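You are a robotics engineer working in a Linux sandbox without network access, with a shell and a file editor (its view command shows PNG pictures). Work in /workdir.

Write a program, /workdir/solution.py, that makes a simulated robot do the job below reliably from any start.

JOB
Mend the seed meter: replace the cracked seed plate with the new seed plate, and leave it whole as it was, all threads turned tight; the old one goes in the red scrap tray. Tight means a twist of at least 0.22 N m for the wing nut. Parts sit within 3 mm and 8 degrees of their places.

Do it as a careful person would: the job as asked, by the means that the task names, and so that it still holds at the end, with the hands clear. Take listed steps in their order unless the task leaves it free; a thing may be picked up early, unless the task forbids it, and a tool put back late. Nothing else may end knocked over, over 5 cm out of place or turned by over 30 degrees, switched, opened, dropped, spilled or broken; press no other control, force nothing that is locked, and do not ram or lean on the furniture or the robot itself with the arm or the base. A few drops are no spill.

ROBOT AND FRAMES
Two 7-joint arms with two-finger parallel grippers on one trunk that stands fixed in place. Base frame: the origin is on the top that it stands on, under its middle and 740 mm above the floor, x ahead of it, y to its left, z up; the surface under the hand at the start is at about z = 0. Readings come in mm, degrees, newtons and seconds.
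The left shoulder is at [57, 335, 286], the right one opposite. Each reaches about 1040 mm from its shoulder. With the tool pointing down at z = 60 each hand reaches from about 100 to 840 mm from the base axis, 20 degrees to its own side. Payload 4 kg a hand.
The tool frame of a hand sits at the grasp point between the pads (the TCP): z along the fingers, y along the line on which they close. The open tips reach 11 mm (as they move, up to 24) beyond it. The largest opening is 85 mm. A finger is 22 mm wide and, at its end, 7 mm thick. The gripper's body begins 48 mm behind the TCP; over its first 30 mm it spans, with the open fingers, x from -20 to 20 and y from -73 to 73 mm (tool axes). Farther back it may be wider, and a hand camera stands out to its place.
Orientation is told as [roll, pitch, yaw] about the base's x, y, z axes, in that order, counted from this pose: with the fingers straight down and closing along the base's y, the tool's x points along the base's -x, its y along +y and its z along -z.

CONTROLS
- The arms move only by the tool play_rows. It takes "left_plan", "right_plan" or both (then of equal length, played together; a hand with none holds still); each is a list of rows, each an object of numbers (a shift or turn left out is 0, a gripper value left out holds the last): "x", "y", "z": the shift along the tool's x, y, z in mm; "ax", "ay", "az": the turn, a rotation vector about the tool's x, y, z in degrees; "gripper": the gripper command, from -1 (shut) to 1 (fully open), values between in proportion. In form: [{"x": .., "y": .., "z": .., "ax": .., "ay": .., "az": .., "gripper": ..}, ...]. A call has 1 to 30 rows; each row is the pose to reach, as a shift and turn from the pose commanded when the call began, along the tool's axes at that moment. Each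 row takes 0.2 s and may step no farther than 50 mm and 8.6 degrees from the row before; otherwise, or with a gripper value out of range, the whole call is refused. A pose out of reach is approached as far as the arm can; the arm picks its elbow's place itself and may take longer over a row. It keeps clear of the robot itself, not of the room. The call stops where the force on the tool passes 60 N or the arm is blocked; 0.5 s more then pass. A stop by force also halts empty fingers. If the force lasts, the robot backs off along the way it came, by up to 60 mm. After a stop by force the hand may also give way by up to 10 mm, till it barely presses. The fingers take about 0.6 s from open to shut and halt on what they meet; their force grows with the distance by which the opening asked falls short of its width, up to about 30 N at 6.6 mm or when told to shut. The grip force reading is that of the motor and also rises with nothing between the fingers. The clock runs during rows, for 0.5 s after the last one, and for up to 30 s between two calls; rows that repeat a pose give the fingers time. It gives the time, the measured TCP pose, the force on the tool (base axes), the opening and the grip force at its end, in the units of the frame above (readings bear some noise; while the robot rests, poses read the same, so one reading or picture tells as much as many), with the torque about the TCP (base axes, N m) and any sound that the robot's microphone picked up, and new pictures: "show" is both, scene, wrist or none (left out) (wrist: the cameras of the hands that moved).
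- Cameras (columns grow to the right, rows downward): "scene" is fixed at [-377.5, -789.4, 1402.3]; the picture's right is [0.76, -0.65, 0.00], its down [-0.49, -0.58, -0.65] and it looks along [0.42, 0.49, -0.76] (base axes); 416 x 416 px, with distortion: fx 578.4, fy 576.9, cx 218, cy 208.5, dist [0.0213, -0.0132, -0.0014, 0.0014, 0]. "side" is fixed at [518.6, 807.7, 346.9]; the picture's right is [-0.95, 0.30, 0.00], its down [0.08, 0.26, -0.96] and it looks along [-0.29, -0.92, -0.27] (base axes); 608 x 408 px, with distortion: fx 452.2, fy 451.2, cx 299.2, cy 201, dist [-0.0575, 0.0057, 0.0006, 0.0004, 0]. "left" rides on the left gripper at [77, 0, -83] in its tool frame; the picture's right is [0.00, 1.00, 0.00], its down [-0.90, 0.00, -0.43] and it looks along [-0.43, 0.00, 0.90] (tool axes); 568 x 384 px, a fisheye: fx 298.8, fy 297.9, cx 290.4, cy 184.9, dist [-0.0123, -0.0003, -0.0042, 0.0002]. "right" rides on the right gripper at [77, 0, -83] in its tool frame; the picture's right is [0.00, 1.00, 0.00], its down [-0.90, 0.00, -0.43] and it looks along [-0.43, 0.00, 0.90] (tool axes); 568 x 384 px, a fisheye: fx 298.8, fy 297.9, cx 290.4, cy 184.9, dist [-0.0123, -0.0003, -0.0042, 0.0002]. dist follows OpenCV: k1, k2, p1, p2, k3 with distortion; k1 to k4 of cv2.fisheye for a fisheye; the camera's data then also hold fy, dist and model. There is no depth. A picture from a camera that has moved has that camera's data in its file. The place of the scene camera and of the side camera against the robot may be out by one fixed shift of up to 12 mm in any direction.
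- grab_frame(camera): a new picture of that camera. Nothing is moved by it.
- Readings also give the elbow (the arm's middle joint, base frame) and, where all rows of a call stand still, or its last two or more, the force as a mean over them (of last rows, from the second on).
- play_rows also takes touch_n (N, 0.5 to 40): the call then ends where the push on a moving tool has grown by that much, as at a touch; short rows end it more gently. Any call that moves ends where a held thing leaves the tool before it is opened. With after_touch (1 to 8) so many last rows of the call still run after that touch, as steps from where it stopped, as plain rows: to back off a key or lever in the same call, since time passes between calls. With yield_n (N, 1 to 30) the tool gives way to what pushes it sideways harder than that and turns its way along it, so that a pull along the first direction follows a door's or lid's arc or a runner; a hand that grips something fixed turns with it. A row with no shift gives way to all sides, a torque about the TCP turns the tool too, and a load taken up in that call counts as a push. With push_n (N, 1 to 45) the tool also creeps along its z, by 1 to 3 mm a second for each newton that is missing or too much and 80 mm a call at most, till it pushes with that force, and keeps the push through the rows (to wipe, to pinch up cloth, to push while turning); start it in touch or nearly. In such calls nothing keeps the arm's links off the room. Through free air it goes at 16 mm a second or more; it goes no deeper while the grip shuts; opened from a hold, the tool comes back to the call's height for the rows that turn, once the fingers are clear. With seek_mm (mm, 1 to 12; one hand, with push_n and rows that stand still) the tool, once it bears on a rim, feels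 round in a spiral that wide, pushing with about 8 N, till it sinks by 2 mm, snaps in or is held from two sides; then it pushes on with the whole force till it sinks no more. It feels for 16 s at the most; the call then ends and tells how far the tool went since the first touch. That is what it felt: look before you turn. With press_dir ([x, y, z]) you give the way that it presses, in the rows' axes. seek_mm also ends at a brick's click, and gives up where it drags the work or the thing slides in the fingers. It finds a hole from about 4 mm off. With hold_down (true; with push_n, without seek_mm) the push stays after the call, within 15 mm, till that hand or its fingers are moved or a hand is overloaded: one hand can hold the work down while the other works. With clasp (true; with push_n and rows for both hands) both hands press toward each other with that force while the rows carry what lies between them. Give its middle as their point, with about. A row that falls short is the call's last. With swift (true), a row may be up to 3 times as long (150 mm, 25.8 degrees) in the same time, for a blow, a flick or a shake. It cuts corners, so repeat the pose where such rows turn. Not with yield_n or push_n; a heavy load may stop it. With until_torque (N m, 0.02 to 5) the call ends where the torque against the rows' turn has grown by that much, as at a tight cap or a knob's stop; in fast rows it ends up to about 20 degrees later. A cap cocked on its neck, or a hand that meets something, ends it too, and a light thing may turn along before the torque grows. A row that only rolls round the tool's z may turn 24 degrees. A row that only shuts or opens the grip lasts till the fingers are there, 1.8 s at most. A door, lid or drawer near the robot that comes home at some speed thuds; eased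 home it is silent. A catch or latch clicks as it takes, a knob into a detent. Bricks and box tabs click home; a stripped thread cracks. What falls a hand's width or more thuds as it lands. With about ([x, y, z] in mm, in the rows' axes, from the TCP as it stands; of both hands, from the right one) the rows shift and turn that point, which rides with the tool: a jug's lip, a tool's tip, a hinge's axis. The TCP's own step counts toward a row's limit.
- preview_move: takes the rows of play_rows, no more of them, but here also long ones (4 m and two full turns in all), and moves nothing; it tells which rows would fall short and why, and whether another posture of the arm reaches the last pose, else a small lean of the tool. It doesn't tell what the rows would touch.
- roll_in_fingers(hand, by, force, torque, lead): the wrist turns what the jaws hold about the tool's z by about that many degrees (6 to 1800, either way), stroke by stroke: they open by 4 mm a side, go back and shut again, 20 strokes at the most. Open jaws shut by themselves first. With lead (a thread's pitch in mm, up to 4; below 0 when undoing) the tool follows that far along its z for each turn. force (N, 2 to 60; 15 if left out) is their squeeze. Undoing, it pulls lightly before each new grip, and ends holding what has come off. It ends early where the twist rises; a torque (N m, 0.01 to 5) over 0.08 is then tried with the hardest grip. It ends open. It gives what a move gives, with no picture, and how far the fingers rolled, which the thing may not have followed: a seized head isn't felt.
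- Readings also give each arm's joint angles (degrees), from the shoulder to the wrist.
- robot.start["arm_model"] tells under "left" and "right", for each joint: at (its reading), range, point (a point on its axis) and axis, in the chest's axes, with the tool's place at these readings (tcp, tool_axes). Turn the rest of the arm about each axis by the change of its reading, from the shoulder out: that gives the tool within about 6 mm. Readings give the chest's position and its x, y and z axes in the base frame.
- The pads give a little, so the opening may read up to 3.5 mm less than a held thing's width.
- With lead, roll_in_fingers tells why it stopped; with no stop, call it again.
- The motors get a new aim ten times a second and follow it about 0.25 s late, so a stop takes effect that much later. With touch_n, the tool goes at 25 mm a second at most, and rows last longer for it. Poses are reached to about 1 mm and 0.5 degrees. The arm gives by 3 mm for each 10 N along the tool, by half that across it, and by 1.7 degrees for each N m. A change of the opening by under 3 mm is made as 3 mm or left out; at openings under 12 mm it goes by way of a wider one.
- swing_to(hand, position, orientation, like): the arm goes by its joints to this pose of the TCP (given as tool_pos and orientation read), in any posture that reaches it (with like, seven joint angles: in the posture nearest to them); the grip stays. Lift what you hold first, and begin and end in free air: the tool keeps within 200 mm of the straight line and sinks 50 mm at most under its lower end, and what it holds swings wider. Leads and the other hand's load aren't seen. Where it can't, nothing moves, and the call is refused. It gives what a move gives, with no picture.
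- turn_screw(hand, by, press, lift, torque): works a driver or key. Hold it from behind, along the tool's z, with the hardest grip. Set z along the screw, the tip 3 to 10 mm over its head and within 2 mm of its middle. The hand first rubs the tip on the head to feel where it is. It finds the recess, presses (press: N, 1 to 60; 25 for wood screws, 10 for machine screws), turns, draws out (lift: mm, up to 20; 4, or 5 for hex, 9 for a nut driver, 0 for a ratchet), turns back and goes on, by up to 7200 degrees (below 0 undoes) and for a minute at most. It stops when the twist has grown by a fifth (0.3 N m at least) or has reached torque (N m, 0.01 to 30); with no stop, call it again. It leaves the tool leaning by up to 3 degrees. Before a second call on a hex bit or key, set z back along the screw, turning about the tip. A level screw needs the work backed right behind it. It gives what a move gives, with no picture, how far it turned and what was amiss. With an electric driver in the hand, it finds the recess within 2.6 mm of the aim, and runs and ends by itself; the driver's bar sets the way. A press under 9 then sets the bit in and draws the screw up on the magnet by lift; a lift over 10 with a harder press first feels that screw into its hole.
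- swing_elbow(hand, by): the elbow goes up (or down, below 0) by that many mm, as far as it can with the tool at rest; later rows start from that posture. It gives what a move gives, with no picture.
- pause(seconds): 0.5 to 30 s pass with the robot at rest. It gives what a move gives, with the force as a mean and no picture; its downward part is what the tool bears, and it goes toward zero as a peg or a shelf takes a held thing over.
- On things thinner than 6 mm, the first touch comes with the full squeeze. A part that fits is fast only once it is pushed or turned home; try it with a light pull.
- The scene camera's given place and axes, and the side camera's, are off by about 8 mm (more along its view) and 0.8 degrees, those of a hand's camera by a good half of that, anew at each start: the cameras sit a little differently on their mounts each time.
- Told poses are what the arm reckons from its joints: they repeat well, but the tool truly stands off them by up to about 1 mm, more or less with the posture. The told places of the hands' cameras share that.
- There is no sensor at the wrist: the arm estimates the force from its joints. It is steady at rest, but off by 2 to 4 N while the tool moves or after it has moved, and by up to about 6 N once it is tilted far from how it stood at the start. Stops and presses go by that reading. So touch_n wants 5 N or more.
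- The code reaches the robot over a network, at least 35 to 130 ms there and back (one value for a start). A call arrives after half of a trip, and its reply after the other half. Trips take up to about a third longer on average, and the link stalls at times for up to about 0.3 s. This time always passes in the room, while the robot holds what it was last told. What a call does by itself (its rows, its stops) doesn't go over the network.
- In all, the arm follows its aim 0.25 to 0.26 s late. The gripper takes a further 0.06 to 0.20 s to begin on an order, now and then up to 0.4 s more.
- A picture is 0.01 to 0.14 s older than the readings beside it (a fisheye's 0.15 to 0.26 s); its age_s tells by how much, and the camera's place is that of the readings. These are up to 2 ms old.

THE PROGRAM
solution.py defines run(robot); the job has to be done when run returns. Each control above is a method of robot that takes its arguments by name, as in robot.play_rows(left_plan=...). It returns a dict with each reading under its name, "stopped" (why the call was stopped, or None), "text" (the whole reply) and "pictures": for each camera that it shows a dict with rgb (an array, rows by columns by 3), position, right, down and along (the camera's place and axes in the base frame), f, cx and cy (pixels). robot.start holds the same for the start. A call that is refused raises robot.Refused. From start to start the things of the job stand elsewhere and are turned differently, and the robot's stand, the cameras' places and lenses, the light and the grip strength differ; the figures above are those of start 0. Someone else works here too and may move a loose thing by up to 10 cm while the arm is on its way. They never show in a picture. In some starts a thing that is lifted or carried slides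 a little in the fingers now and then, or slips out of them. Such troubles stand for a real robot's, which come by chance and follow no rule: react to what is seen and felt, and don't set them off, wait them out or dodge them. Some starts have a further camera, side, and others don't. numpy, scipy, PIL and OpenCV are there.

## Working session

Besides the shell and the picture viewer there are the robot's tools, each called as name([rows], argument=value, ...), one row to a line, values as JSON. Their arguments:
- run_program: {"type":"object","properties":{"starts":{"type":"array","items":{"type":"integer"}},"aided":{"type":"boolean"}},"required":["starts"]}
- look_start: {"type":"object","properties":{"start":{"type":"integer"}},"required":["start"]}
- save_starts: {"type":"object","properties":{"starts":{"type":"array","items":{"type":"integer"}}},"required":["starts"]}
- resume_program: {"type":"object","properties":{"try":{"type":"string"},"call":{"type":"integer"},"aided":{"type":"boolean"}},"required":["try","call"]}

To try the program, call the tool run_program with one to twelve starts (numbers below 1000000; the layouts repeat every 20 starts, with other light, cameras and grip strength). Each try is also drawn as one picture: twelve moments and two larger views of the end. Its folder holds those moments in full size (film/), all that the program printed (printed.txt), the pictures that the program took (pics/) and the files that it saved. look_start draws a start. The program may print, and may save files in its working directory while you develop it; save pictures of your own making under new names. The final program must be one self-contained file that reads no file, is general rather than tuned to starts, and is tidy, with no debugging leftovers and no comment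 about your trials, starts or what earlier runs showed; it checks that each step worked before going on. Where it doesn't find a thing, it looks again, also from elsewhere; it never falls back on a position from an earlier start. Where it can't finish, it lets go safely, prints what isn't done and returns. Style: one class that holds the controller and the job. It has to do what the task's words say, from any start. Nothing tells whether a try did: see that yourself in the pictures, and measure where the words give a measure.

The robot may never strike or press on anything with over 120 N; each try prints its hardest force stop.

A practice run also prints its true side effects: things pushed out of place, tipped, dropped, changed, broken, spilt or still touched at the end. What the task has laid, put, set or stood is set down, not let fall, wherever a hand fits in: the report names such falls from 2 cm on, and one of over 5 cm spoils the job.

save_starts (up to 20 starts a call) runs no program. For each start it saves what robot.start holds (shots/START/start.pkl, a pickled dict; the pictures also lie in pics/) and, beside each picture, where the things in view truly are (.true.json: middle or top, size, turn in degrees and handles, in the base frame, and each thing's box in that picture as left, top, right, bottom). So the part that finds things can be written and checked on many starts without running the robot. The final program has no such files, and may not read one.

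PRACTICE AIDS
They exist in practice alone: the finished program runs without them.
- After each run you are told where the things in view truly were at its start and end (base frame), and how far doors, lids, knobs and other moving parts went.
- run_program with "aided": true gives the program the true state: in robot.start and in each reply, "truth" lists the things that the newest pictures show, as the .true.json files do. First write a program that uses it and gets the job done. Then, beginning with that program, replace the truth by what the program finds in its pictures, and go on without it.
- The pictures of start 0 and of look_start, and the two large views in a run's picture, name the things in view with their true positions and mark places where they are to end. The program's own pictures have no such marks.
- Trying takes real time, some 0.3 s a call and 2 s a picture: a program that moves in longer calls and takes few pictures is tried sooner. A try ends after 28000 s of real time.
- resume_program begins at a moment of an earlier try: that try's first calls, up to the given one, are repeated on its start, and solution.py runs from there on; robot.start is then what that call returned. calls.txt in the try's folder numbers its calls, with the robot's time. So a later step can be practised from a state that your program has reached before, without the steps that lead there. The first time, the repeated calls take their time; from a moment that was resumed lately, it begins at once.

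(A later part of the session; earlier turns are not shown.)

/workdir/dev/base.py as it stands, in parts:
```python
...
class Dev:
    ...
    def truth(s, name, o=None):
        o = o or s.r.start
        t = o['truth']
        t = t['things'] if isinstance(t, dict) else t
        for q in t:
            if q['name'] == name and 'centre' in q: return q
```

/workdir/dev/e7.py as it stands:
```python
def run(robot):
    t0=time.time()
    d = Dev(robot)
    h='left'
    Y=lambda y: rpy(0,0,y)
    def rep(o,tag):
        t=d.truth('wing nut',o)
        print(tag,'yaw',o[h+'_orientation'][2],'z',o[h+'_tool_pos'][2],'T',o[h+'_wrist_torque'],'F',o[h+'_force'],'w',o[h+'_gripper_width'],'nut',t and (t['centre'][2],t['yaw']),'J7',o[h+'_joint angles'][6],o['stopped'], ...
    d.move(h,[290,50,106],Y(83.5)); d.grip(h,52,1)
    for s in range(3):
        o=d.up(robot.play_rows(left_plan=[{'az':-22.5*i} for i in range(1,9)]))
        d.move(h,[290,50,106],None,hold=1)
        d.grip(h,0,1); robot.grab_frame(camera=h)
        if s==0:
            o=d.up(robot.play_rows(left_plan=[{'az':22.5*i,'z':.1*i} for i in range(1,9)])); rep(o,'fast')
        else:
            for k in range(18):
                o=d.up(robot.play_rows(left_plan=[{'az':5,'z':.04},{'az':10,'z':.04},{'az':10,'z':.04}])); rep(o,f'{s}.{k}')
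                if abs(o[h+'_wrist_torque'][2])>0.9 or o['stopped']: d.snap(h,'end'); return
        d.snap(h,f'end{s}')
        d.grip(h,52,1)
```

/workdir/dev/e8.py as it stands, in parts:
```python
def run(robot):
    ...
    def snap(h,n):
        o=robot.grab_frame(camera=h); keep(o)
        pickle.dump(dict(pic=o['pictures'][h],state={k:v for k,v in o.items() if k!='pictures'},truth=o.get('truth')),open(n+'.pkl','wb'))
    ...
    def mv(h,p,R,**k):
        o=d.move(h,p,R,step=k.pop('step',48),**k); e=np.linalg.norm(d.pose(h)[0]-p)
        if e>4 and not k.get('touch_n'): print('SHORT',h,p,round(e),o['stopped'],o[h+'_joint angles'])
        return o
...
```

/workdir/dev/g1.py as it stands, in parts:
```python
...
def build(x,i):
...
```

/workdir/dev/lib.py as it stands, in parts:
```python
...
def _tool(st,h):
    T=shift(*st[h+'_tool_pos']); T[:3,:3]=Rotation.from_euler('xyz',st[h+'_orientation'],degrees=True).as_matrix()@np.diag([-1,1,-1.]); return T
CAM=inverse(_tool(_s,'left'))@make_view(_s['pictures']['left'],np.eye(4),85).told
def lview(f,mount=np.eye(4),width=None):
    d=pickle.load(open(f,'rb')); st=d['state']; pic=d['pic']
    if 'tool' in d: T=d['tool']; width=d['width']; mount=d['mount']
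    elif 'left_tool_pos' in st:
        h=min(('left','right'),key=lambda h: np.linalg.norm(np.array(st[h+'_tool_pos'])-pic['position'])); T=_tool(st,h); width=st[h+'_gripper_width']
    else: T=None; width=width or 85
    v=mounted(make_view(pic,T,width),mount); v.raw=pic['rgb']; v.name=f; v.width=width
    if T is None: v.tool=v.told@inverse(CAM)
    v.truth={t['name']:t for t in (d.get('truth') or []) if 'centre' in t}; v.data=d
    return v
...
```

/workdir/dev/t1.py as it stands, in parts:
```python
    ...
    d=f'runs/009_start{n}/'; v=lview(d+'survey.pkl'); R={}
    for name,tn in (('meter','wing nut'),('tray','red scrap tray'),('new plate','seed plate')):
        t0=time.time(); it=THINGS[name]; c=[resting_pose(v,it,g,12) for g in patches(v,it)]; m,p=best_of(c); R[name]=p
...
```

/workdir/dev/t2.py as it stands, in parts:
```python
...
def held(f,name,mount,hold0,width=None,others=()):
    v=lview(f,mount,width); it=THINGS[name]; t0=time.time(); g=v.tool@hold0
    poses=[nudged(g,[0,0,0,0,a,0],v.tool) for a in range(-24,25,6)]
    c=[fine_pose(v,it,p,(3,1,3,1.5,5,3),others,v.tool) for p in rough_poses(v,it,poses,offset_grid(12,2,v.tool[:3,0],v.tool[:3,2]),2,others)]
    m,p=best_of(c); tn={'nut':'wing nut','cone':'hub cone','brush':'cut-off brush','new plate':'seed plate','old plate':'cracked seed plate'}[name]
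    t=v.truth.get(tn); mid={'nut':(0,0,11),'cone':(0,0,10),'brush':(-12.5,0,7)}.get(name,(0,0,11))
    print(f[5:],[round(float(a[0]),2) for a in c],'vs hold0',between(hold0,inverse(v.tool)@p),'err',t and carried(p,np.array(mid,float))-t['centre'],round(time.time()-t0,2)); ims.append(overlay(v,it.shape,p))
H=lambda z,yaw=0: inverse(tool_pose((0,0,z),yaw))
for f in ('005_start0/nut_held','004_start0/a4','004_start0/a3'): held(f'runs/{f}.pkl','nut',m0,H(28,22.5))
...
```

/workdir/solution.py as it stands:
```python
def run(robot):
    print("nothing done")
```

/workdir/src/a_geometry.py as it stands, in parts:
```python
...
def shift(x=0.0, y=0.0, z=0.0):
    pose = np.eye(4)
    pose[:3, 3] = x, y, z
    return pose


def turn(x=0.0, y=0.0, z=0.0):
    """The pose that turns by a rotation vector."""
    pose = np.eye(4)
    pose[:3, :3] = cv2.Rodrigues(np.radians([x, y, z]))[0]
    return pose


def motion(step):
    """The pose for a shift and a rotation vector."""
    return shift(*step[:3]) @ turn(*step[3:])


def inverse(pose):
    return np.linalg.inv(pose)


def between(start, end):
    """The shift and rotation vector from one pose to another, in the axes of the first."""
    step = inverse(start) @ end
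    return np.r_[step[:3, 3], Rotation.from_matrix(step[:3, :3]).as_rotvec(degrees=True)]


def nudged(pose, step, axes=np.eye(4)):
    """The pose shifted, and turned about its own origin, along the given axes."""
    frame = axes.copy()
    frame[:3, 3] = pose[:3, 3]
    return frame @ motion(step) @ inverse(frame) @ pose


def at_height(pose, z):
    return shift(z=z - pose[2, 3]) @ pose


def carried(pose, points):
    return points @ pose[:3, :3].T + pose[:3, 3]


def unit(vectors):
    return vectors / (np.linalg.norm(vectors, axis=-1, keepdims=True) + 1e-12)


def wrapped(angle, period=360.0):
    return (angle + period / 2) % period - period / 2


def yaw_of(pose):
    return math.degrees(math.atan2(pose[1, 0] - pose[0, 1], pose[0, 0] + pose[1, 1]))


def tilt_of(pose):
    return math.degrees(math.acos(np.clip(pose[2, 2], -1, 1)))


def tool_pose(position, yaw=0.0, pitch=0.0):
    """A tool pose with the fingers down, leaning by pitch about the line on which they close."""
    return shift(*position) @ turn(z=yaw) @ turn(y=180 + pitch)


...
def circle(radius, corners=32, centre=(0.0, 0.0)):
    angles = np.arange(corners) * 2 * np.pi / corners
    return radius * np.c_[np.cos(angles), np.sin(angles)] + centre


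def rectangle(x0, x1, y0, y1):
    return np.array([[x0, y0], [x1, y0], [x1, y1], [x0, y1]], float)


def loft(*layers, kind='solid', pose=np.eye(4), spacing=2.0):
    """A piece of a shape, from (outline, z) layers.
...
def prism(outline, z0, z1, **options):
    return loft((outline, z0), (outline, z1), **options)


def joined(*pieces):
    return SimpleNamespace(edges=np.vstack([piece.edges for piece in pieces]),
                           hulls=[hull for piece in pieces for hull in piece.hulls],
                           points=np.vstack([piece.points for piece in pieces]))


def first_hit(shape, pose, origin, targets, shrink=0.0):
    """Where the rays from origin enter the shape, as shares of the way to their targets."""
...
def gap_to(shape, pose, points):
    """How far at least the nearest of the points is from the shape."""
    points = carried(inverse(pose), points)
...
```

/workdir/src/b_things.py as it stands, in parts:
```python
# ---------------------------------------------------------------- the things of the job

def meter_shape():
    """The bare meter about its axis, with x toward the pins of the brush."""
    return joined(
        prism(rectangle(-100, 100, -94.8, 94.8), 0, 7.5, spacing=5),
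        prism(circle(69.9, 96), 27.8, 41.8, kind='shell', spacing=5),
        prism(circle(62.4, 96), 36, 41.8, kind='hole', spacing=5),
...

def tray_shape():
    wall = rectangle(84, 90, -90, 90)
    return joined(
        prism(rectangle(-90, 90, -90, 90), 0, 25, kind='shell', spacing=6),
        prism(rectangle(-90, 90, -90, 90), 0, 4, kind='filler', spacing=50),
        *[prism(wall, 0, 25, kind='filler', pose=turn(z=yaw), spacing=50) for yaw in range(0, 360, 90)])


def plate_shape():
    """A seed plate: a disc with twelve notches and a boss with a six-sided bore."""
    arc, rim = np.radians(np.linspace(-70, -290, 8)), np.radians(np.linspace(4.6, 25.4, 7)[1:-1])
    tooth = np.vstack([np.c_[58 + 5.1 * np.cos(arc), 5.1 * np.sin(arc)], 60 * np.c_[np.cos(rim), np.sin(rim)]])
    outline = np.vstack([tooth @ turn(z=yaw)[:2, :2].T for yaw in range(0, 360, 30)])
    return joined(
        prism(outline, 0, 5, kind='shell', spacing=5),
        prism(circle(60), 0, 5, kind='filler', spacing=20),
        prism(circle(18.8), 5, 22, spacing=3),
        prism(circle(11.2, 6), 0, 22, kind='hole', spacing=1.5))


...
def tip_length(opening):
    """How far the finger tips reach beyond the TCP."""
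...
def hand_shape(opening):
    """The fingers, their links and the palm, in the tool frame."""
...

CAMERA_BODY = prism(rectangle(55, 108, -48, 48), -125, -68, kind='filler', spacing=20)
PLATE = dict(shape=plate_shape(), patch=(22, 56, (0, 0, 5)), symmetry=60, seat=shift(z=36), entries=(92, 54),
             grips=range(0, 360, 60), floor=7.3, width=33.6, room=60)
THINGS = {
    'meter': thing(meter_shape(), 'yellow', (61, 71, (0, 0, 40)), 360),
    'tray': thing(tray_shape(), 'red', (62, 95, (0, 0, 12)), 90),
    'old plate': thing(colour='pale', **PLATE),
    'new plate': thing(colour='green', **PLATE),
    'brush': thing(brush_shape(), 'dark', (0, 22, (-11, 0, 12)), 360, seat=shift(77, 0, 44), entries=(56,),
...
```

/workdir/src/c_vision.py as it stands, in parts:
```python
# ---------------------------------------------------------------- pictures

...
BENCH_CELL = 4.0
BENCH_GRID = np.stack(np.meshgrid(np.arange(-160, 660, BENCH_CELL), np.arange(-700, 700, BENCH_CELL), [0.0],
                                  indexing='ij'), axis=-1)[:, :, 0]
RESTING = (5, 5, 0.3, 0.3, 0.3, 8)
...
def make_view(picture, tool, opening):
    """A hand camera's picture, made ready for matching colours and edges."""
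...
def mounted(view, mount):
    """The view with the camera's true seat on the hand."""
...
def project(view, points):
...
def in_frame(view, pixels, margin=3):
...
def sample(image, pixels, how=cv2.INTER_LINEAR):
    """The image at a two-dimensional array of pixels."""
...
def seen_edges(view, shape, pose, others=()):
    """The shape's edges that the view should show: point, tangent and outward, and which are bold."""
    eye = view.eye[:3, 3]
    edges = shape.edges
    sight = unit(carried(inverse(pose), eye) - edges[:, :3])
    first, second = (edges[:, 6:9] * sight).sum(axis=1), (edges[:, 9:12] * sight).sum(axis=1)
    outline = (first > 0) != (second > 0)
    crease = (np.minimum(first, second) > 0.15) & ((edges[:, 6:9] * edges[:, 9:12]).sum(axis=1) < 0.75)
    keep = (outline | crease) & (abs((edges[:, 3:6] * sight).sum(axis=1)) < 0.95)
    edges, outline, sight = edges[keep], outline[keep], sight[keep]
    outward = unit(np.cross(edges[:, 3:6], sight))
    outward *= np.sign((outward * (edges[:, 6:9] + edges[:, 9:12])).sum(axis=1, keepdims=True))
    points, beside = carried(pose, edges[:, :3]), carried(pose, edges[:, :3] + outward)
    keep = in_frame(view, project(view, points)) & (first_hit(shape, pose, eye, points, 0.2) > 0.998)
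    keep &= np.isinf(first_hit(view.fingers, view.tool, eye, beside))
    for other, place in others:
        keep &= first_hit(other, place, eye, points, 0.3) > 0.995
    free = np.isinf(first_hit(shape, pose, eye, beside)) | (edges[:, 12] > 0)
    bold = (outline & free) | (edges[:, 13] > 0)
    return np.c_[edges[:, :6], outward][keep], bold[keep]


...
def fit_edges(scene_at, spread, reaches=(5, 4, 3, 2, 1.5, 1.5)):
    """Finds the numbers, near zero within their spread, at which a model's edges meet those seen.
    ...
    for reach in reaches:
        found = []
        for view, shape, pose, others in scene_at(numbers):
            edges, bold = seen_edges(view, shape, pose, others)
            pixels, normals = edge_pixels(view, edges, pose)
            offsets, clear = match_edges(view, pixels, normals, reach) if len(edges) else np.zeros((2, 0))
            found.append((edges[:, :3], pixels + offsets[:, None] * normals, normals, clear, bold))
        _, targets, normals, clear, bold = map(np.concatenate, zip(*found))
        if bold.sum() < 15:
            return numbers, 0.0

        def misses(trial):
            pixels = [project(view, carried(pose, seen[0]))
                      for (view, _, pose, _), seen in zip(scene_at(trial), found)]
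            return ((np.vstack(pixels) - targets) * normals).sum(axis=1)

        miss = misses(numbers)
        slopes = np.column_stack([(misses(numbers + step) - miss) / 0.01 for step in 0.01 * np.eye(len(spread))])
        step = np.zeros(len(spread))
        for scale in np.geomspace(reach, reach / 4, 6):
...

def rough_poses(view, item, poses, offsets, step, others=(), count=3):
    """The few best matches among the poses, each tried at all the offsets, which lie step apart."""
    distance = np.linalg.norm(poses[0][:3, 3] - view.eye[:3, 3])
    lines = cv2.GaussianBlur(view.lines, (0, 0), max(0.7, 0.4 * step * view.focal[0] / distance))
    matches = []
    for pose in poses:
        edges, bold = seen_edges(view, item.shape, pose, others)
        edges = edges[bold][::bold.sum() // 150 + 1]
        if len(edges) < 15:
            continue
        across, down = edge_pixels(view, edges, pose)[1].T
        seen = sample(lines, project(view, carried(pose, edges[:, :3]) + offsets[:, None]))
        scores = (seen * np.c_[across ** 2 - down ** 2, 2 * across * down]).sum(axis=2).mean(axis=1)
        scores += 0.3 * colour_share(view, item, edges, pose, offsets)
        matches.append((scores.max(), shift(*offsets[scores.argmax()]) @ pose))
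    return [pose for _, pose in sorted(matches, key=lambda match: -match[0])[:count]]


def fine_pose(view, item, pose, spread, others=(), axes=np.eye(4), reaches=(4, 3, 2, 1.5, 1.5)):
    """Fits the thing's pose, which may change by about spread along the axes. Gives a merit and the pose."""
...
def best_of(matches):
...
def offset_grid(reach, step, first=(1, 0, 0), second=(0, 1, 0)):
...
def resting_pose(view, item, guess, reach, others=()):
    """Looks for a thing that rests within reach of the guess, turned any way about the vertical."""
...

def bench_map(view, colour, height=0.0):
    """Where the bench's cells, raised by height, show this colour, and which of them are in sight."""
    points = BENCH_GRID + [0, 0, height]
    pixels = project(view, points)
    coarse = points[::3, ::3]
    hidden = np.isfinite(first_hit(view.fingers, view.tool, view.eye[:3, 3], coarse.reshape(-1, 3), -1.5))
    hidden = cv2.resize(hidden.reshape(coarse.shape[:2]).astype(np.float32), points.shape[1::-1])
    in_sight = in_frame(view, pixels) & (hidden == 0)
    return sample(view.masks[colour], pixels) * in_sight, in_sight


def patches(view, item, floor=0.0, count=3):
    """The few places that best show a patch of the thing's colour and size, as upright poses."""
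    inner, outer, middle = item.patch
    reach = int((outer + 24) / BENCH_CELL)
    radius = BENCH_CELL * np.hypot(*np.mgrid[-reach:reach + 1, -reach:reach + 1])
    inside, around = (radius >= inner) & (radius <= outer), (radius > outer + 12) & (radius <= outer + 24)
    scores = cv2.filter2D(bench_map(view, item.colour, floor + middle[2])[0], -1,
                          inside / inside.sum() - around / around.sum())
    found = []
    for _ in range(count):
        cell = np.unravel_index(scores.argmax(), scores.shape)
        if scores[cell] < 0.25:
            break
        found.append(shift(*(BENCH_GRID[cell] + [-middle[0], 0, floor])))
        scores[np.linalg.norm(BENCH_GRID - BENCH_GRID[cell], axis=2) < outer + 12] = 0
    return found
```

View /workdir/v/a.png

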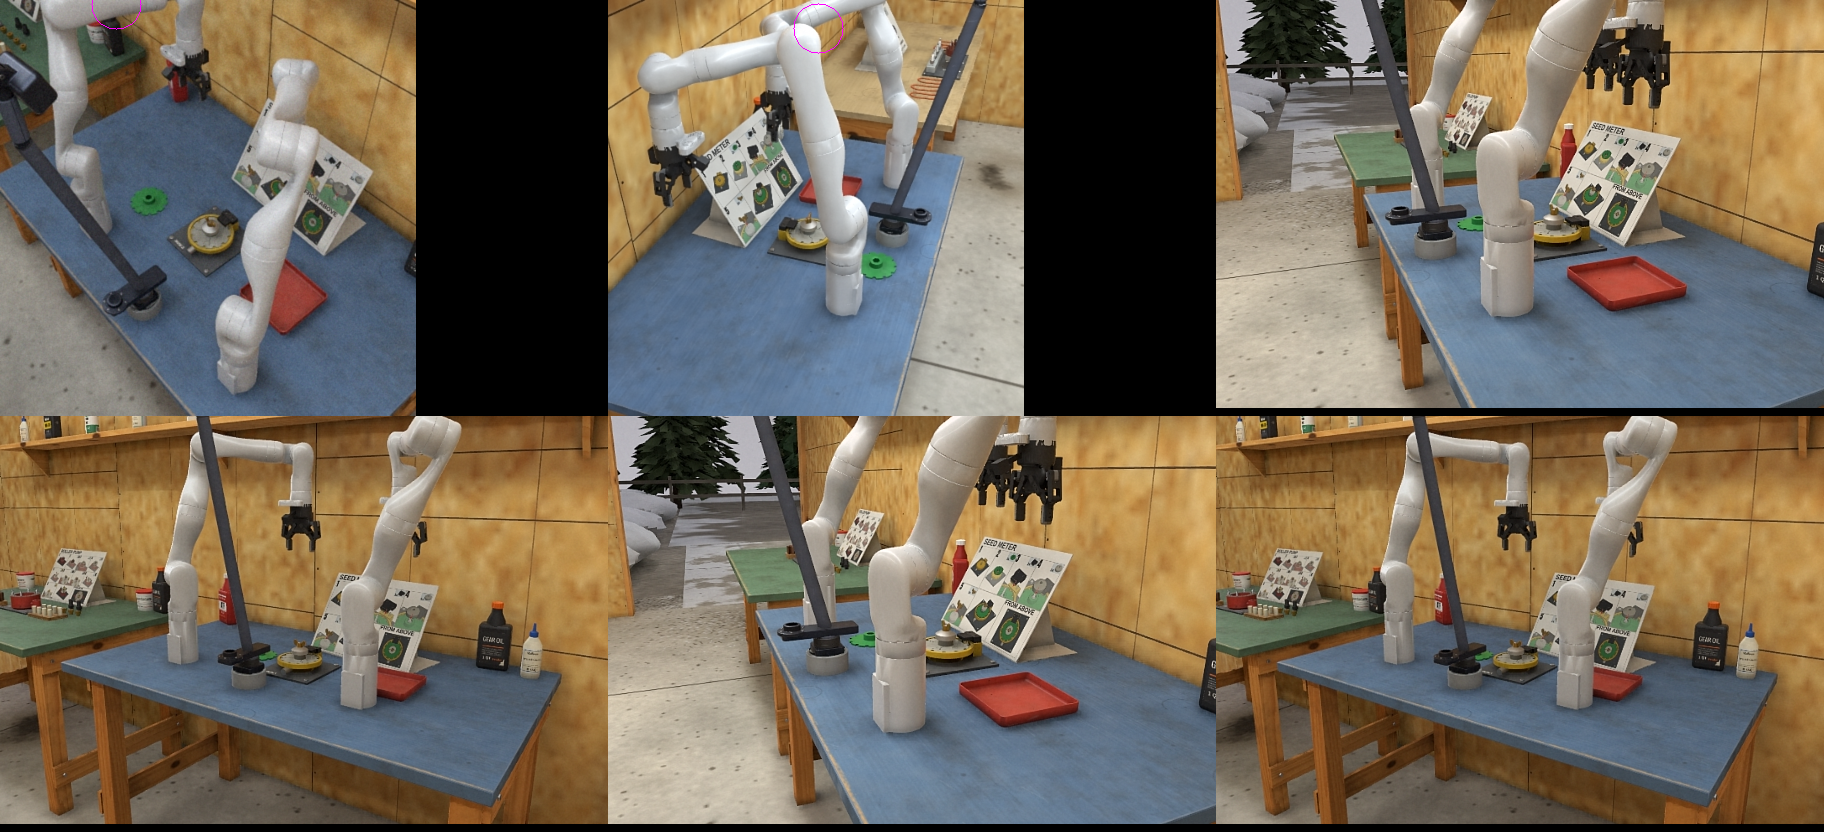

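```bash
cd /workdir; python3 - <<'E'
s=open('src/b_things.py').read()
a=s.index('def tray_shape'); b=s.index('def plate_shape')
s=s[:a]+'''def tray_shape():
    corner = np.array([[1, 0.91], [0.973, 0.973], [0.91, 1]])
    outline = np.vstack([corner @ turn(z=yaw)[:2, :2].T for yaw in range(0, 360, 90)])
    return joined(
        loft((86.4 * outline, 0), (88.5 * outline, 25), kind='shell', spacing=6),
        prism(86 * outline, 0, TRAY_FLOOR, kind='filler', spacing=50),
        *[prism(rectangle(83, 86, -84, 84), 0, 24, kind='filler', pose=turn(z=yaw), spacing=50)
          for yaw in range(0, 360, 90)])


'''+s[b:]
s=s.replace('''the things of the job
''','''the things of the job

TRAY_FLOOR = 4.0
THREAD_PITCH = 1.25
THREAD_LENGTH = 8.0

''')
s=s.replace('''CAMERA_BODY = prism(rectangle(55, 108, -48, 48), -125, -68, kind='filler', spacing=20)
''','''WRIST = joined(prism(rectangle(50, 108, -48, 48), -125, -68, kind='filler', spacing=20),
               prism(circle(50, 12), -340, -140, kind='filler', spacing=30))
ARM_COLUMN = prism(circle(58, 12), 0, 700, kind='filler', spacing=200)
''')
open('src/b_things.py','w').write(s)
s=open('src/c_vision.py').read()
s=s.replace('''    keep &= np.isinf(first_hit(view.fingers, view.tool, eye, beside))
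    for other, place in others:
''','''    for other, place in [*others, (view.fingers, view.tool)]:
''')
s=s.replace('''    bold = (outline & free) | (edges[:, 13] > 0)
''','''    bold = ((outline & free) | (edges[:, 13] > 0)) & np.isinf(first_hit(view.fingers, view.tool, eye, beside))
''')
s=s.replace("others=(), count=3):\n    \"\"\"The few best","others=(), count=5):\n    \"\"\"The few best")
s=s.replace('''        edges = edges[bold][::bold.sum() // 150 + 1]
        if len(edges) < 15:
            continue
''','''        if bold.sum() < 15:
            continue
        edges, bold = edges[::len(edges) // 200 + 1], bold[::len(edges) // 200 + 1]
''')
s=s.replace('''        scores = (seen * np.c_[across ** 2 - down ** 2, 2 * across * down]).sum(axis=2).mean(axis=1)
''','''        agreement = (seen * np.c_[across ** 2 - down ** 2, 2 * across * down]).sum(axis=2)
        scores = np.average(agreement, axis=1, weights=np.where(bold, 1.0, 0.6))
''')
a=s.index('def bench_map'); b=s.index('def patches')
s=s[:a]+'''def hidden_cells(view, things, margin, height=0.0):
    """The bench's cells, raised by height, that these (shape, pose) hide when grown by the margin."""
    coarse = BENCH_GRID[1::3, 1::3] + [0, 0, height]
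    hidden = np.zeros(coarse.shape[:2], np.uint8)
    for shape, pose in things:
        hits = first_hit(shape, pose, view.eye[:3, 3], coarse.reshape(-1, 3), -margin)
        hidden |= (hits < 1.1).reshape(hidden.shape)
    return cv2.resize(hidden, BENCH_GRID.shape[1::-1], interpolation=cv2.INTER_NEAREST) > 0


def bench_map(view, colour, height=0.0):
    """Which of the bench's cells, raised by height, show this colour, and which are in sight."""
    pixels = project(view, BENCH_GRID + [0, 0, height])
    in_sight = in_frame(view, pixels) & ~hidden_cells(view, [(view.fingers, view.tool)], 2.5, height)
    return (sample(view.masks[colour], pixels) > 0.5) & in_sight, in_sight


def room_map(blocked):
    """The distance of each cell from the blocked ones, below zero inside them. Specks don't count."""
    blocked = cv2.morphologyEx(blocked.astype(np.uint8), cv2.MORPH_OPEN, np.ones((3, 3), np.uint8))
    return BENCH_CELL * (cv2.distanceTransform(1 - blocked, cv2.DIST_L2, 5).clip(0, 1000)
                         - cv2.distanceTransform(blocked, cv2.DIST_L2, 5).clip(0, 1000))


def map_values(cells, points):
    index = np.round((points[..., :2] - BENCH_GRID[0, 0, :2]) / BENCH_CELL).astype(int)
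    index = index.clip(0, np.array(cells.shape) - 1)
    return cells[index[..., 0], index[..., 1]]


'''+s[b:]
s=s.replace("""    scores = cv2.filter2D(bench_map(view, item.colour, floor + middle[2])[0], -1,
                          inside / inside.sum() - around / around.sum())
""","""    cells = bench_map(view, item.colour, floor + middle[2])[0] & allowed
    scores = cv2.filter2D(cells.astype(np.float32), -1, inside / inside.sum() - around / around.sum())
""").replace("def patches(view, item, floor=0.0, count=3):","def patches(view, item, allowed=True, floor=0.0, count=3):")
s=s.replace("np.arange(-160, 660, BENCH_CELL), np.arange(-700, 700, BENCH_CELL)","np.arange(-156, 660, BENCH_CELL), np.arange(-696, 696, BENCH_CELL)")
open('src/c_vision.py','w').write(s)
E
cat > src/d_job.py <<'E'
# ---------------------------------------------------------------- the controller and the job

CRUISE = 170.0          # TCP height at which an empty hand passes over the meter
HIGH = 390.0            # TCP height above everything on the bench
CARRY = 102.0           # height of a carried part's underside
LOOK = 45.0             # how far above a grip the hand takes its last look
STOP_TORQUE = 0.35      # ends a tightening stroke, N m
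PROOF_TORQUE = 0.42     # the nut has to bear this, N m
GOOD_MATCH = 0.6
TIME_LIMIT = 1500.0


class SeedMeterJob:
    """A step that goes wrong raises RuntimeError; it is then begun again from a new look."""

    def __init__(self, robot):
        self.robot = robot
        self.state = dict(robot.start)
        self.deadline = self.state['time_s'] + TIME_LIMIT
        self.arms = {hand: self.arm_sizes(hand) for hand in ('left', 'right')}
        self.hand = 'left'
        self.mounts = {}        # each hand camera's true seat, once measured
        self.view = None
        self.places = {}        # where the things were last seen
        self.lost = set()       # things that may no longer be there
        self.held = None
        self.hold = None        # the held part's pose in the tool frame
        self.failed_grips = []
        self.seen_bare = np.zeros(BENCH_GRID.shape[:2], bool)
        self.seen_covered = self.seen_bare.copy()
        self.clutter = room_map(self.seen_covered)

    # ------------------------------------------------------------ the job

    def run(self):
        steps = [
            ('survey the bench', self.survey),
            ('take off the wing nut', lambda: self.take_off('nut')),
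            ('take off the cone', lambda: self.take_off('cone')),
            ('take off the brush', lambda: self.take_off('brush')),
            ('put the cracked plate in the scrap tray', self.scrap_old_plate),
            ('fit the new plate', lambda: self.fit('new plate')),
            ('fit the brush', lambda: self.fit('brush')),
            ('fit the cone', lambda: self.fit('cone')),
            ('put on the wing nut', lambda: self.fit('nut')),
            ('tighten the wing nut', self.tighten_nut),
            ('check the work', self.inspect),
        ]
        for number, (title, step) in enumerate(steps):
            if not self.persist(title, step):
                print('Not done:', ', '.join(title for title, _ in steps[number:]))
                break
        else:
            print('The seed meter is mended.')
        self.deadline = self.state['time_s'] + 120
        self.persist('withdraw the hand', lambda: self.move(self.aloft(self.tool())))

    def persist(self, title, step, attempts=7):
        for _ in range(attempts):
            try:
                self.free_hand()
                step()
                return True
            except RuntimeError as trouble:
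                print(f'{title}: {trouble}')
            except TimeoutError as trouble:
                print(f'{title}: {trouble}')
                break
        return False

    def survey(self):
        """Clears the view, finds the meter, the tray and the new plate, and gauges the camera."""
        for self.hand in ('right', 'left'):
            self.move(at_height(self.tool(), max(HIGH, self.tool()[2, 3])) @ shift(x=20), opening=85)
            if self.hand == 'right':
                self.swing(self.parked())
        self.find('meter')
        overview = self.view
        self.gauge_camera()
        overview = mounted(overview, self.mounts[self.hand])
        for name in ('tray', 'new plate'):
            if not self.spot(overview, name):
                self.find(name)
        self.chart(overview)
        for name in ('old plate', 'brush', 'cone', 'nut'):
            self.places[name] = self.seat(name)
        if not self.track(self.view, 'nut'):
            raise RuntimeError('the wing nut is not seen on the meter')

    def take_off(self, name):
        self.bring(name, self.parking_goals, self.is_aside)

    def scrap_old_plate(self):
        self.find('tray')
        self.bring('old plate', self.tray_goals, self.is_in_tray)

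    def fit(self, name):
        self.bring(name, self.seat_goals, self.is_seated)

    def inspect(self):
        self.find('tray')
        if not (self.spot(self.view, 'old plate') and self.is_in_tray('old plate')):
            self.lost.add('old plate')
            self.bring('old plate', self.tray_goals, self.is_in_tray)
        for name in ('new plate', 'brush', 'cone', 'nut'):
            if not self.track(self.view, name):
                self.find(name)
            if not self.is_seated(name):
                raise RuntimeError(f'the {name} is not in its place')

    # ------------------------------------------------------------ where things belong

    def seat(self, name):
        return self.places['meter'] @ THINGS[name].seat

    def is_seated(self, name):
        """Whether the part is in its place; the nut may still be anywhere on its thread."""
        offset = inverse(self.seat(name)) @ self.places[name]
        highest = THREAD_LENGTH + 3 if name == 'nut' else 2.5
        turned = 0 if name in ('nut', 'cone') else wrapped(yaw_of(offset), THINGS[name].symmetry)
        return (np.hypot(*offset[:2, 3]) < 2.5 and -3 < offset[2, 3] < highest
                and tilt_of(offset) < 6 and abs(turned) < 8)

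    def is_aside(self, name):
        points = carried(self.places[name], THINGS[name].shape.points)
        return all(abs(carried(inverse(self.places[other]), points)[:, :2]).max(axis=1).min() > half
                   for other, half in (('meter', 95), ('tray', 80)))

    def is_in_tray(self, name):
        offset = inverse(self.places['tray']) @ self.places[name]
        return abs(offset[:2, 3]).max() < 30 and offset[2, 3] < TRAY_FLOOR + 4 and tilt_of(offset) < 6

    def seat_goals(self, name):
        """Goals are (pose, cost)."""
        step = 30 if name in ('nut', 'cone') else THINGS[name].symmetry
        return [(self.seat(name) @ turn(z=yaw), 0.0) for yaw in range(0, 360, step)]

    def tray_goals(self, name):
        return [(shift(*carried(self.places['tray'], np.array([x, y, TRAY_FLOOR])))
                 @ turn(z=yaw_of(self.places[name]) + yaw), math.hypot(x, y) / 5)
                for x, y, yaw in itertools.product((-10, 0, 10), (-10, 0, 10), (0, -30, 30, -60, 60))]

    def parking_goals(self, name):
        """Bare spots of bench in the latest picture, near the part and with room for the fingers."""
        room = room_map(~bench_map(self.view, 'bench')[0])[::3, ::3].ravel()
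        spots = BENCH_GRID[::3, ::3].reshape(-1, 3)
        middle = THINGS[name].patch[2][0]
        needed = np.linalg.norm(THINGS[name].shape.points[:, :2] - [middle, 0], axis=1).max() + 8
        costs = (np.linalg.norm(spots - self.places[name][:3, 3], axis=1) / 10
                 + np.maximum(0, needed + 30 - room) / 2 + np.where(room < needed, np.inf, 0))
        goals = []
        for _ in range(8):
            best = costs.argmin()
            if np.isfinite(costs[best]):
                goals += [(shift(*spots[best]) @ turn(z=yaw_of(self.places[name]) + yaw) @ shift(x=-middle),
                           costs[best]) for yaw in (0, -30, 30, -60, 60)]
            costs[np.linalg.norm(spots - spots[best], axis=1) < 40] = np.inf
        return goals

    # ------------------------------------------------------------ moving a part

    def bring(self, name, goals, arrived):
        """Takes the part to one of its goals, and sees that it has arrived."""
        if name in self.lost:
            self.find(name)
        if arrived(name):
            return
        if name == 'nut' and self.is_seated(name):
            self.unscrew_nut()
            goal = self.best_goal(goals(name))
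        else:
            plan = self.approach(name, goals)
            self.grasp(name, plan.pick)
            self.lift(name)
            goal = plan.goal
        self.carry(goal)
        if goal[2, 3] > 2 * TRAY_FLOOR:
            self.insert(goal)
        else:
            self.set_down(goal)
        self.release()
        if not self.track(self.look(), name):
            self.find(name)
        if not arrived(name):
            raise RuntimeError(f'the {name} has not arrived')

    def approach(self, name, goals):
        """Hovers over the part until a new look finds it where the plan expects it."""
        for _ in range(5):
            before = self.places[name]
            if self.view is None or not goals(name):
                self.travel(self.lookout(before))
                self.look()
            plan = self.plan(name, goals(name))
            self.use(plan.hand)
            self.travel(shift(z=LOOK) @ plan.pick, THINGS[name].room)
            if not self.spot(self.look(), name):
                self.find(name)
            change = between(before, self.places[name])
            if np.linalg.norm(change[:3]) < 10 and np.linalg.norm(change[3:]) < 10:
                plan.pick = self.places[name] @ plan.grip
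                return plan
        raise RuntimeError(f'the {name} does not stay where it is seen')

    def grasp(self, name, pick):
        item = THINGS[name]
        self.lost.add(name)
        self.move(shift(z=LOOK - 15) @ pick)
        self.move(pick, pace=5, settle=1, touch_n=8)
        if np.linalg.norm(self.tool()[:3, 3] - pick[:3, 3]) > 2.5:
            self.failed_grips.append(pick)
            raise RuntimeError(f'the fingers met something on the way to the {name}')
        self.grip(0)
        if not -2.5 < self.opening() - item.width < 6:
            raise RuntimeError(f'the fingers missed the {name}')

    def lift(self, name):
        """Measures how the part sits in the fingers, and raises it."""
        view = self.look()
        merit, pose = fine_pose(view, THINGS[name], self.places[name], (2, 2, 0.5, 1, 1, 5), self.others(name))
        self.held, self.hold = name, inverse(view.tool) @ (pose if merit > GOOD_MATCH else self.places[name])
        self.move(shift(z=max(0, CARRY - self.load()[2, 3])) @ self.tool(), pace=15)

    def carry(self, goal):
        self.look_at_load()
        self.move(at_height(goal, CARRY) @ inverse(self.hold), pace=25, settle=2)

    def set_down(self, goal):
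        self.move(shift(z=32) @ goal @ inverse(self.hold), pace=20, settle=2)
        self.look_at_load()
        self.move(shift(z=14) @ goal @ inverse(self.hold), pace=10)
        self.move(shift(z=-2) @ goal @ inverse(self.hold), pace=3, touch_n=6)
        if self.load()[2, 3] > goal[2, 3] + 4:
            raise RuntimeError(f'the {self.held} met something on the way down')

    def insert(self, goal):
        """Lowers the held part on to its stud, shaft or pins."""
        on_meter = inverse(self.places['meter']) @ goal
        home = goal[2, 3] + (THREAD_LENGTH if self.held == 'nut' else 0)
        entries = THINGS[self.held].entries
        for attempt in range(4):
            for entry in entries:
                self.line_up(on_meter, entry + 4)
            self.move(shift(z=home - 2 - self.load()[2, 3]) @ self.tool(), pace=4, touch_n=7)
            if attempt > 0 and self.load()[2, 3] > home + 2.5:
                down = self.tool()[:3, :3].T @ [0, 0, -1]
                self.play([np.zeros(6)] * 2, push_n=9, seek_mm=3, press_dir=down.round(4).tolist())
            if self.load()[2, 3] < home + 2.5:
                return
            entries = entries[-1:]
            self.move(shift(z=max(0, entries[0] + 5 - self.load()[2, 3])) @ self.tool(), pace=10, settle=2)
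        raise RuntimeError(f'the {self.held} does not go home')

    def line_up(self, on_meter, height):
        """Brings the held part over its seat, judging part and meter in the same picture."""
        self.move(shift(z=height - self.load()[2, 3]) @ self.tool(), pace=4, settle=2, touch_n=8)
        for _ in range(4):
            self.look_at_load()
            self.track_meter(self.view)
            goal = at_height(self.places['meter'] @ on_meter, height)
            if self.held in ('nut', 'cone'):
                goal = goal @ turn(z=yaw_of(inverse(goal) @ self.load()))
            error = between(goal, self.load())
            if np.hypot(*error[:2]) < 0.3 and np.linalg.norm(error[3:]) < 0.8:
                return
            self.move(goal @ inverse(self.hold), pace=5, settle=2)

    def release(self):
        name = self.held
        self.places[name] = self.load()
        self.held = None
        self.grip(THINGS[name].room)
        self.move(shift(z=LOOK + 15) @ self.tool(), pace=20, settle=2)

    def free_hand(self):
        """Sets down what the hand still holds after a trouble, and lifts it clear."""
        if self.held:
            name = self.held
            self.move(shift(z=max(0, CARRY - self.load()[2, 3])) @ self.tool(), pace=15, settle=2)
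            self.look_at_load()
            self.places[name] = self.load()
            goal = self.best_goal(self.parking_goals(name))
            self.carry(goal)
            self.set_down(goal)
            self.release()
        elif self.tool()[2, 3] < CRUISE - 5 and self.lost:
            self.grip(max(self.opening() + 12, 54))
            self.move(at_height(self.tool(), CRUISE), pace=20)

    # ------------------------------------------------------------ the wing nut

    def reach_for_nut(self, way):
        """Puts the open fingers round the nut, to turn it clockwise (way 1) or back (way -1)."""
        self.use(min(self.arms, key=lambda hand: self.strain(hand, tool_pose(self.seat('nut')[:3, 3] + [0, 0, 60],
                                                                             self.free_yaw(hand, self.seat('nut'))))
                     + 5 * (hand != self.hand)))
        self.lost.add('nut')
        self.travel(self.lookout(self.seat('nut'), CRUISE), THINGS['nut'].room)
        self.track_meter(self.look())
        if not (self.spot(self.view, 'nut') and self.is_seated('nut')):
            raise RuntimeError('the wing nut is not seen on the stud')
        self.lost.add('nut')
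        nut = self.places['nut']
        position = np.r_[self.places['meter'][:2, 3], nut[2, 3] + THINGS['nut'].floor + tip_length(17)]
        middle = self.free_yaw(self.hand, nut)
        middle += wrapped(yaw_of(nut) - 22.5 * way + 90 - middle, 180)
        self.travel(at_height(tool_pose(position, middle), CRUISE), upright_elbow=True)
        self.twist(-90 * way)
        pick = tool_pose(position, middle + 90 * way)
        self.move(shift(z=LOOK - 15) @ pick, settle=1)
        self.grasp('nut', pick)

    def unscrew_nut(self):
        """Turns the nut back by half turns until it comes away with a light pull."""
        self.reach_for_nut(-1)
        for stroke in range(1, 25):
            start = self.tool()
            self.twist(-180, rise=THREAD_PITCH / 2 + 2, opening=0)
            if abs(self.opening() - THINGS['nut'].width) > 3:
                raise RuntimeError('the fingers lost the wing nut')
            end = self.tool()
            if end[2, 3] - start[2, 3] > 1.9 or stroke * THREAD_PITCH / 2 > THREAD_LENGTH:
                self.move(shift(z=7) @ end, pace=2, touch_n=7)
                if self.tool()[2, 3] - end[2, 3] > 5.5:
                    break
                self.move(shift(z=2 - self.tool()[2, 3] + end[2, 3]) @ self.tool())
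            self.twist(180, rise=-2, opening=THINGS['nut'].room)
        else:
            raise RuntimeError('the wing nut does not come off')
        self.places['nut'] = self.tool() @ inverse(self.tool_grip('nut', 22.5, 0))
        self.lift('nut')
        self.look_at_load()
        self.places['nut'] = self.load()

    def tighten_nut(self):
        """Turns the nut on by half turns until it bears the proof torque."""
        self.reach_for_nut(1)
        depth = max(0.0, self.places['nut'][2, 3] - self.seat('nut')[2, 3]) + 0.5
        for _ in range(20):
            sink = min(depth, THREAD_PITCH / 2)
            depth -= sink
            start, turned = heading_of(self.tool()), 0.0
            for _ in range(8):
                stopped = self.twist(180 - turned, rise=-sink, opening=0, until_torque=STOP_TORQUE)
                if abs(self.opening() - THINGS['nut'].width - 1) > 4:
                    raise RuntimeError('the fingers lost the wing nut')
                if stopped and self.proof_torque() > PROOF_TORQUE:
                    self.move(at_height(self.tool(), CRUISE), pace=20, settle=2)
                    if not self.track(self.look(), 'nut') or self.places['nut'][2, 3] > self.seat('nut')[2, 3] + 2.5:
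                        raise RuntimeError('the wing nut binds before it is down')
                    return
                turned, sink = (start - heading_of(self.tool()) + 60) % 360 - 60, 0.0
                if turned > 165:
                    break
            self.twist(-turned if stopped else -180, opening=THINGS['nut'].room)
        raise RuntimeError('the wing nut does not get tight')

    def proof_torque(self):
        """Turns on a little, and gives the twist that the nut bears until the fingers open."""
        self.play([[0, 0, 0, 0, 0, angle] for angle in (4, 8, 12, 12, 12)])
        bearing = self.reading('wrist_torque')[2]
        self.grip(THINGS['nut'].room)
        return bearing - self.reading('wrist_torque')[2]

    # ------------------------------------------------------------ choosing a grip

    @staticmethod
    def tool_grip(name, yaw, pitch):
        """The tool's pose on a part, in the part's frame."""
        item = THINGS[name]
        tips = item.floor + 11 * abs(math.sin(math.radians(pitch)))
        return tool_pose((0, 0, tips), yaw, pitch) @ shift(z=-tip_length(item.width))

    def plan(self, name, goals):
        """The hand, grip and goal that give the easiest reach and the most room."""
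        place, options = self.places[name], []
        for hand, yaw, pitch in itertools.product(self.arms, THINGS[name].grips, (0, -8, 8, -16, 16, -24, 24)):
            grip = self.tool_grip(name, yaw, pitch)
            pick = place @ grip
            cost = (self.strain(hand, pick) + 1.5 * abs(pitch) + 25 * (hand != self.hand)
                    + abs(wrapped(heading_of(pick) - heading_of(self.tool()))) / 30
                    + 60 * sum(np.linalg.norm(between(pick, failed)) < 15 for failed in self.failed_grips))
            if np.isfinite(cost):
                options += [SimpleNamespace(hand=hand, grip=grip, pick=pick, goal=goal,
                                            cost=cost + extra + self.carry_cost(hand, pick, goal @ grip))
                            for goal, extra in goals]
        return self.roomiest(name, options, lambda option: (option.pick, option.goal @ option.grip))

    def best_goal(self, goals):
        """The easiest of the goals for the part that is held."""
        options = [SimpleNamespace(goal=goal, cost=extra + self.carry_cost(self.hand, self.tool(),
                                                                           goal @ inverse(self.hold)))
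                   for goal, extra in goals]
        return self.roomiest(self.held, options, lambda option: (option.goal @ inverse(self.hold),)).goal

    def roomiest(self, name, options, poses_of):
        points = np.vstack([hand_shape(THINGS[name].room).points, hand_shape(THINGS[name].width).points[::3],
                            WRIST.points])
        best, least, known = None, np.inf, {}
        for option in sorted(options, key=lambda option: option.cost)[:400]:
            if option.cost >= least:
                break
            cost = option.cost
            for pose in poses_of(option):
                if pose.tobytes() not in known:
                    known[pose.tobytes()] = self.crowding(name, carried(pose, points))
                cost += known[pose.tobytes()]
            if cost < least:
                best, least = option, cost
        if best is None:
            raise RuntimeError(f'no way is seen to move the {name}')
        return best

    def crowding(self, name, points):
        """A cost for how near these points of the hand come to anything but the part."""
        columns = [(ARM_COLUMN, shift(*arm.shoulder[:2])) for arm in self.arms.values()]
        gaps = [gap_to(shape, pose, points) for shape, pose in self.others(name) + columns]
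        gaps.append((map_values(self.clutter, points) + 0.2 * points[:, 2]).min() - 15)
        return sum(20 * max(0.0, 1 - gap) + max(0.0, 12 - gap) for gap in gaps)

    def carry_cost(self, hand, start, end):
        turned = abs(wrapped(heading_of(end) - heading_of(start)))
        rolled = abs(self.posture(hand, end)[1][6] - self.posture(hand, start)[1][6])
        if max(turned, rolled) > 130:
            return np.inf
        return self.strain(hand, end) + turned / 8

    # ------------------------------------------------------------ seeing

    def look(self):
        picture = self.call('grab_frame', camera=self.hand)['pictures'][self.hand]
        self.view = mounted(make_view(picture, self.tool(), self.opening()), self.mounts.get(self.hand, np.eye(4)))
        return self.view

    def others(self, name):
        """The (shape, pose) of what else is known to be about."""
        things = [(THINGS[other].shape, pose) for other, pose in self.places.items()
                  if other not in (name, self.held) and other not in self.lost]
        if self.held not in (None, name):
            things.append((THINGS[self.held].shape, self.load()))
        return things

    def chart(self, view):
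        """Adds to the map of what stands on the bench besides the things of the job."""
        bare, in_sight = bench_map(view, 'bench')
        self.seen_bare |= bare
        self.seen_covered |= in_sight & ~hidden_cells(view, self.others(None), 14)
        self.clutter = room_map(self.seen_covered & ~self.seen_bare)

    def note(self, name, match):
        if match[0] < GOOD_MATCH:
            return False
        self.places[name] = match[1]
        self.lost.discard(name)
        return True

    def track(self, view, name):
        """Looks for the thing close to where it should be."""
        if name not in self.places:
            return False
        item, guess, others = THINGS[name], self.places[name], self.others(name)
        match = fine_pose(view, item, guess, (3, 3, 1.5, 1.5, 1.5, 5), others)
        if match[0] < 0.8:
            merit, pose = resting_pose(view, item, guess, 12, others)
            match = best_of([match, (merit - 0.05, pose)])
        return self.note(name, match)

    def spot(self, view, name):
        """Looks for the thing in all of the picture."""
        item = THINGS[name]
        return self.track(view, name) or self.note(name, best_of(
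            resting_pose(view, item, guess, 12, self.others(name))
            for guess in patches(view, item, self.clutter > 0)))

    def find(self, name):
        """Looks for the thing from above its last place, and then from elsewhere."""
        if self.view is not None and name == 'tray' and self.track(self.view, name):
            return
        self.lost.add(name)
        last = [self.lookout(self.places[name], 210, roll) for roll in (0, 90, -90)] if name in self.places else []
        arm = self.arms[self.hand]
        wide = [shift(*arm.shoulder[:2]) @ turn(z=arm.sense * azimuth) @ tool_pose((360, 0, 450), -45 * arm.sense, 20)
                for azimuth in (45, 5, 80, -30)]
        for pose in last[:1] + wide[:1] + last[1:] + wide[1:]:
            self.travel(pose, 85)
            if self.spot(self.look(), name):
                return
        raise RuntimeError(f'the {name} is nowhere to be seen')

    def track_meter(self, view):
        merit, pose = fine_pose(view, THINGS['meter'], self.places['meter'], (1.5, 1.5, 0.5, 0.02, 0.02, 0.3),
                                self.others('meter'))
        if merit > 0.4:
            self.places['meter'] = pose

    def gauge_camera(self):
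        """Measures the camera's seat on the hand, and the meter's place, from three sides."""
        meter, views = self.places['meter'], []
        for roll in (-120, 120, 0):
            self.travel(self.lookout(meter, CRUISE, roll), 85, upright_elbow=True)
            views.append(self.look())

        def scene(numbers):
            pose = shift(*numbers[6:8]) @ start @ turn(z=numbers[8])
            parts = [(THINGS[name].shape, pose @ THINGS[name].seat) for name in ('old plate', 'brush', 'cone')]
            parts = parts if first else self.others('meter')
            return [(mounted(view, motion(numbers[:6])), THINGS['meter'].shape, pose, parts) for view in views]

        first, fits = not self.mounts, []
        for yaw in range(0, 360, 90 if first else 360):
            start = shift(*meter[:2, 3]) @ turn(z=yaw_of(meter) + yaw)
            numbers, share = fit_edges(scene, (4, 4, 6, 0.5, 0.5, 0.5, 10, 10, 3), (14, 10, 7, 5, 3, 2, 1.5, 1.5))
            view, _, pose, _ = scene(numbers)[-1]
            brush = fine_pose(view, THINGS['brush'], pose @ THINGS['brush'].seat, RESTING)[0] if first else 0
            fits.append((share + brush, share, motion(numbers[:6]), pose))
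        _, share, mount, pose = best_of(fits)
        if share < GOOD_MATCH:
            raise RuntimeError('the pictures of the meter do not agree')
        self.mounts[self.hand], self.places['meter'] = mount, pose
        self.view = mounted(self.view, mount)

    def look_at_load(self):
        """Measures how the held part sits in the fingers now."""
        view, item, others = self.look(), THINGS[self.held], self.others(self.held)
        guess = self.load()
        merit, pose = fine_pose(view, item, guess, (0.3, 0.3, 0.3, 0.3, 0.5, 0.5), others, view.tool, (2, 1.5, 1.5))
        change = between(guess, pose)
        if merit < 0.8 or np.linalg.norm(change[:3]) > 0.4 or np.linalg.norm(change[3:]) > 1:
            leaning = [nudged(guess, (0, 0, 0, 0, angle, 0), view.tool) for angle in range(-30, 31, 5)]
            slides = offset_grid(14, 2, view.tool[:3, 0], view.tool[:3, 2])
            merit, pose = best_of(fine_pose(view, item, start, (3, 1, 3, 1.5, 5, 3), others, view.tool)
                                  for start in [pose, *rough_poses(view, item, leaning, slides, 2, others, 8)])
        if merit > 0.5:
            self.hold = inverse(view.tool) @ pose

    def load(self):
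        return self.tool() @ self.hold

    # ------------------------------------------------------------ the arms

    def arm_sizes(self, hand):
        model = self.state['arm_model'][hand]
        points = np.array(model['point']) + self.state['chest position']
        tcp = np.array(model['tcp']) + self.state['chest position']
        upper, fore, wrist = np.linalg.norm(np.diff([points[1], points[3], points[5], tcp], axis=0), axis=1)
        return SimpleNamespace(shoulder=np.r_[points[0, :2], points[1, 2]], upper=upper, fore=fore, wrist=wrist,
                               sense=float(np.sign(model['axis'][0][2])))

    def posture(self, hand, pose):
        """The wrist's distance from the shoulder, and roughly the joint angles with the elbow up."""
        arm = self.arms[hand]
        x, y, z = pose[:3, 3] - arm.wrist * pose[:3, 2] - arm.shoulder
        distance, azimuth = math.hypot(x, y, z), math.degrees(math.atan2(y, x))
        span = min(max(distance, 200), arm.upper + arm.fore - 1)
        bend = math.degrees(math.acos((span ** 2 - arm.upper ** 2 - arm.fore ** 2) / (2 * arm.upper * arm.fore)))
        lean = math.degrees(math.acos(z / distance)
                            - math.acos((arm.upper ** 2 + span ** 2 - arm.fore ** 2) / (2 * arm.upper * span)))
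        roll = wrapped(heading_of(pose) - azimuth - 180)
        return distance, [arm.sense * azimuth, lean, 0.0, bend, 0.0, 180 - lean - bend, arm.sense * roll]

    def strain(self, hand, pose):
        """A cost for working at this pose and up to cruising height; infinite where the arm cannot."""
        near, joints = self.posture(hand, pose)
        far = self.posture(hand, at_height(pose, max(pose[2, 3], CRUISE)))[0]
        if near < 255 or far > 724 or abs(joints[6]) > 160:
            return np.inf
        return max(0, 285 - near) + max(0, far - 690) / 1.5 + max(0, abs(joints[6]) - 125) / 3

    def free_yaw(self, hand, place):
        """The tool's yaw over this place at which the wrist is in the middle of its range."""
        x, y, _ = place[:3, 3] - self.arms[hand].shoulder
        return math.degrees(math.atan2(y, x)) + 180

    def over(self, place, nearest, farthest, height, yaw):
        """A tool pose at this height, as near above the place as the arm's reach allows."""
        shoulder = self.arms[self.hand].shoulder[:2]
        reach = place[:2, 3] - shoulder
        return tool_pose((*(shoulder + unit(reach) * np.clip(np.linalg.norm(reach), nearest, farthest)), height), yaw)

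    def lookout(self, place, height=210, roll=0):
        return self.over(place, 240, 640, height, self.free_yaw(self.hand, place) + roll)

    def aloft(self, pose):
        return self.over(pose, 350, 350, HIGH, heading_of(pose))

    def parked(self):
        arm = self.arms[self.hand]
        return shift(*arm.shoulder[:2]) @ turn(z=-85 * arm.sense) @ tool_pose((300, 0, HIGH), 180 - 90 * arm.sense)

    def use(self, hand):
        if hand != self.hand:
            self.rise()
            self.move(self.aloft(self.tool()))
            self.swing(self.parked())
            self.hand, self.view = hand, None
        if hand not in self.mounts:
            self.gauge_camera()

    def rise(self):
        if self.tool()[2, 3] < CRUISE - 5:
            self.move(at_height(self.tool(), CRUISE))

    def travel(self, goal, opening=None, upright_elbow=False):
        """Takes the empty hand to the goal, clear of everything, and lets it come to rest."""
        above = at_height(goal, max(goal[2, 3], CRUISE))
        start = self.tool()
        shifted = np.linalg.norm((goal - start)[:2, 3])
        joints, wanted = self.reading('joint angles'), np.array(self.posture(self.hand, above)[1])
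        if shifted > 20 or np.linalg.norm(between(start, goal)[3:]) > 20 or upright_elbow:
            self.rise()
            twisted = abs(joints[2]) > (10 if upright_elbow else 40) or abs(joints[6] - wanted[6]) > 70
            if self.tool()[2, 3] > HIGH - 20:
                self.swing(goal if goal[2, 3] > HIGH else self.aloft(goal))
            elif twisted and shifted < 120 and abs(joints[2]) < 60:
                self.swing(above)
            elif twisted or goal[2, 3] > HIGH or not self.is_straight_way(self.tool(), above):
                self.move(self.aloft(self.tool()))
                self.swing(goal if goal[2, 3] > HIGH else self.aloft(goal))
            if np.linalg.norm(between(self.tool(), above)) > 5 and goal[2, 3] < above[2, 3]:
                self.move(above, opening=opening)
        self.move(goal, opening=opening, settle=2)

    def is_straight_way(self, start, end):
        way = [start @ motion(between(start, end) * share) for share in np.linspace(0, 1, 9)[1:-1]]
        return all(np.isfinite(self.strain(self.hand, pose))
                   and map_values(self.clutter, pose[:3, 3]) > 60 for pose in way)

    # ------------------------------------------------------------ the controls

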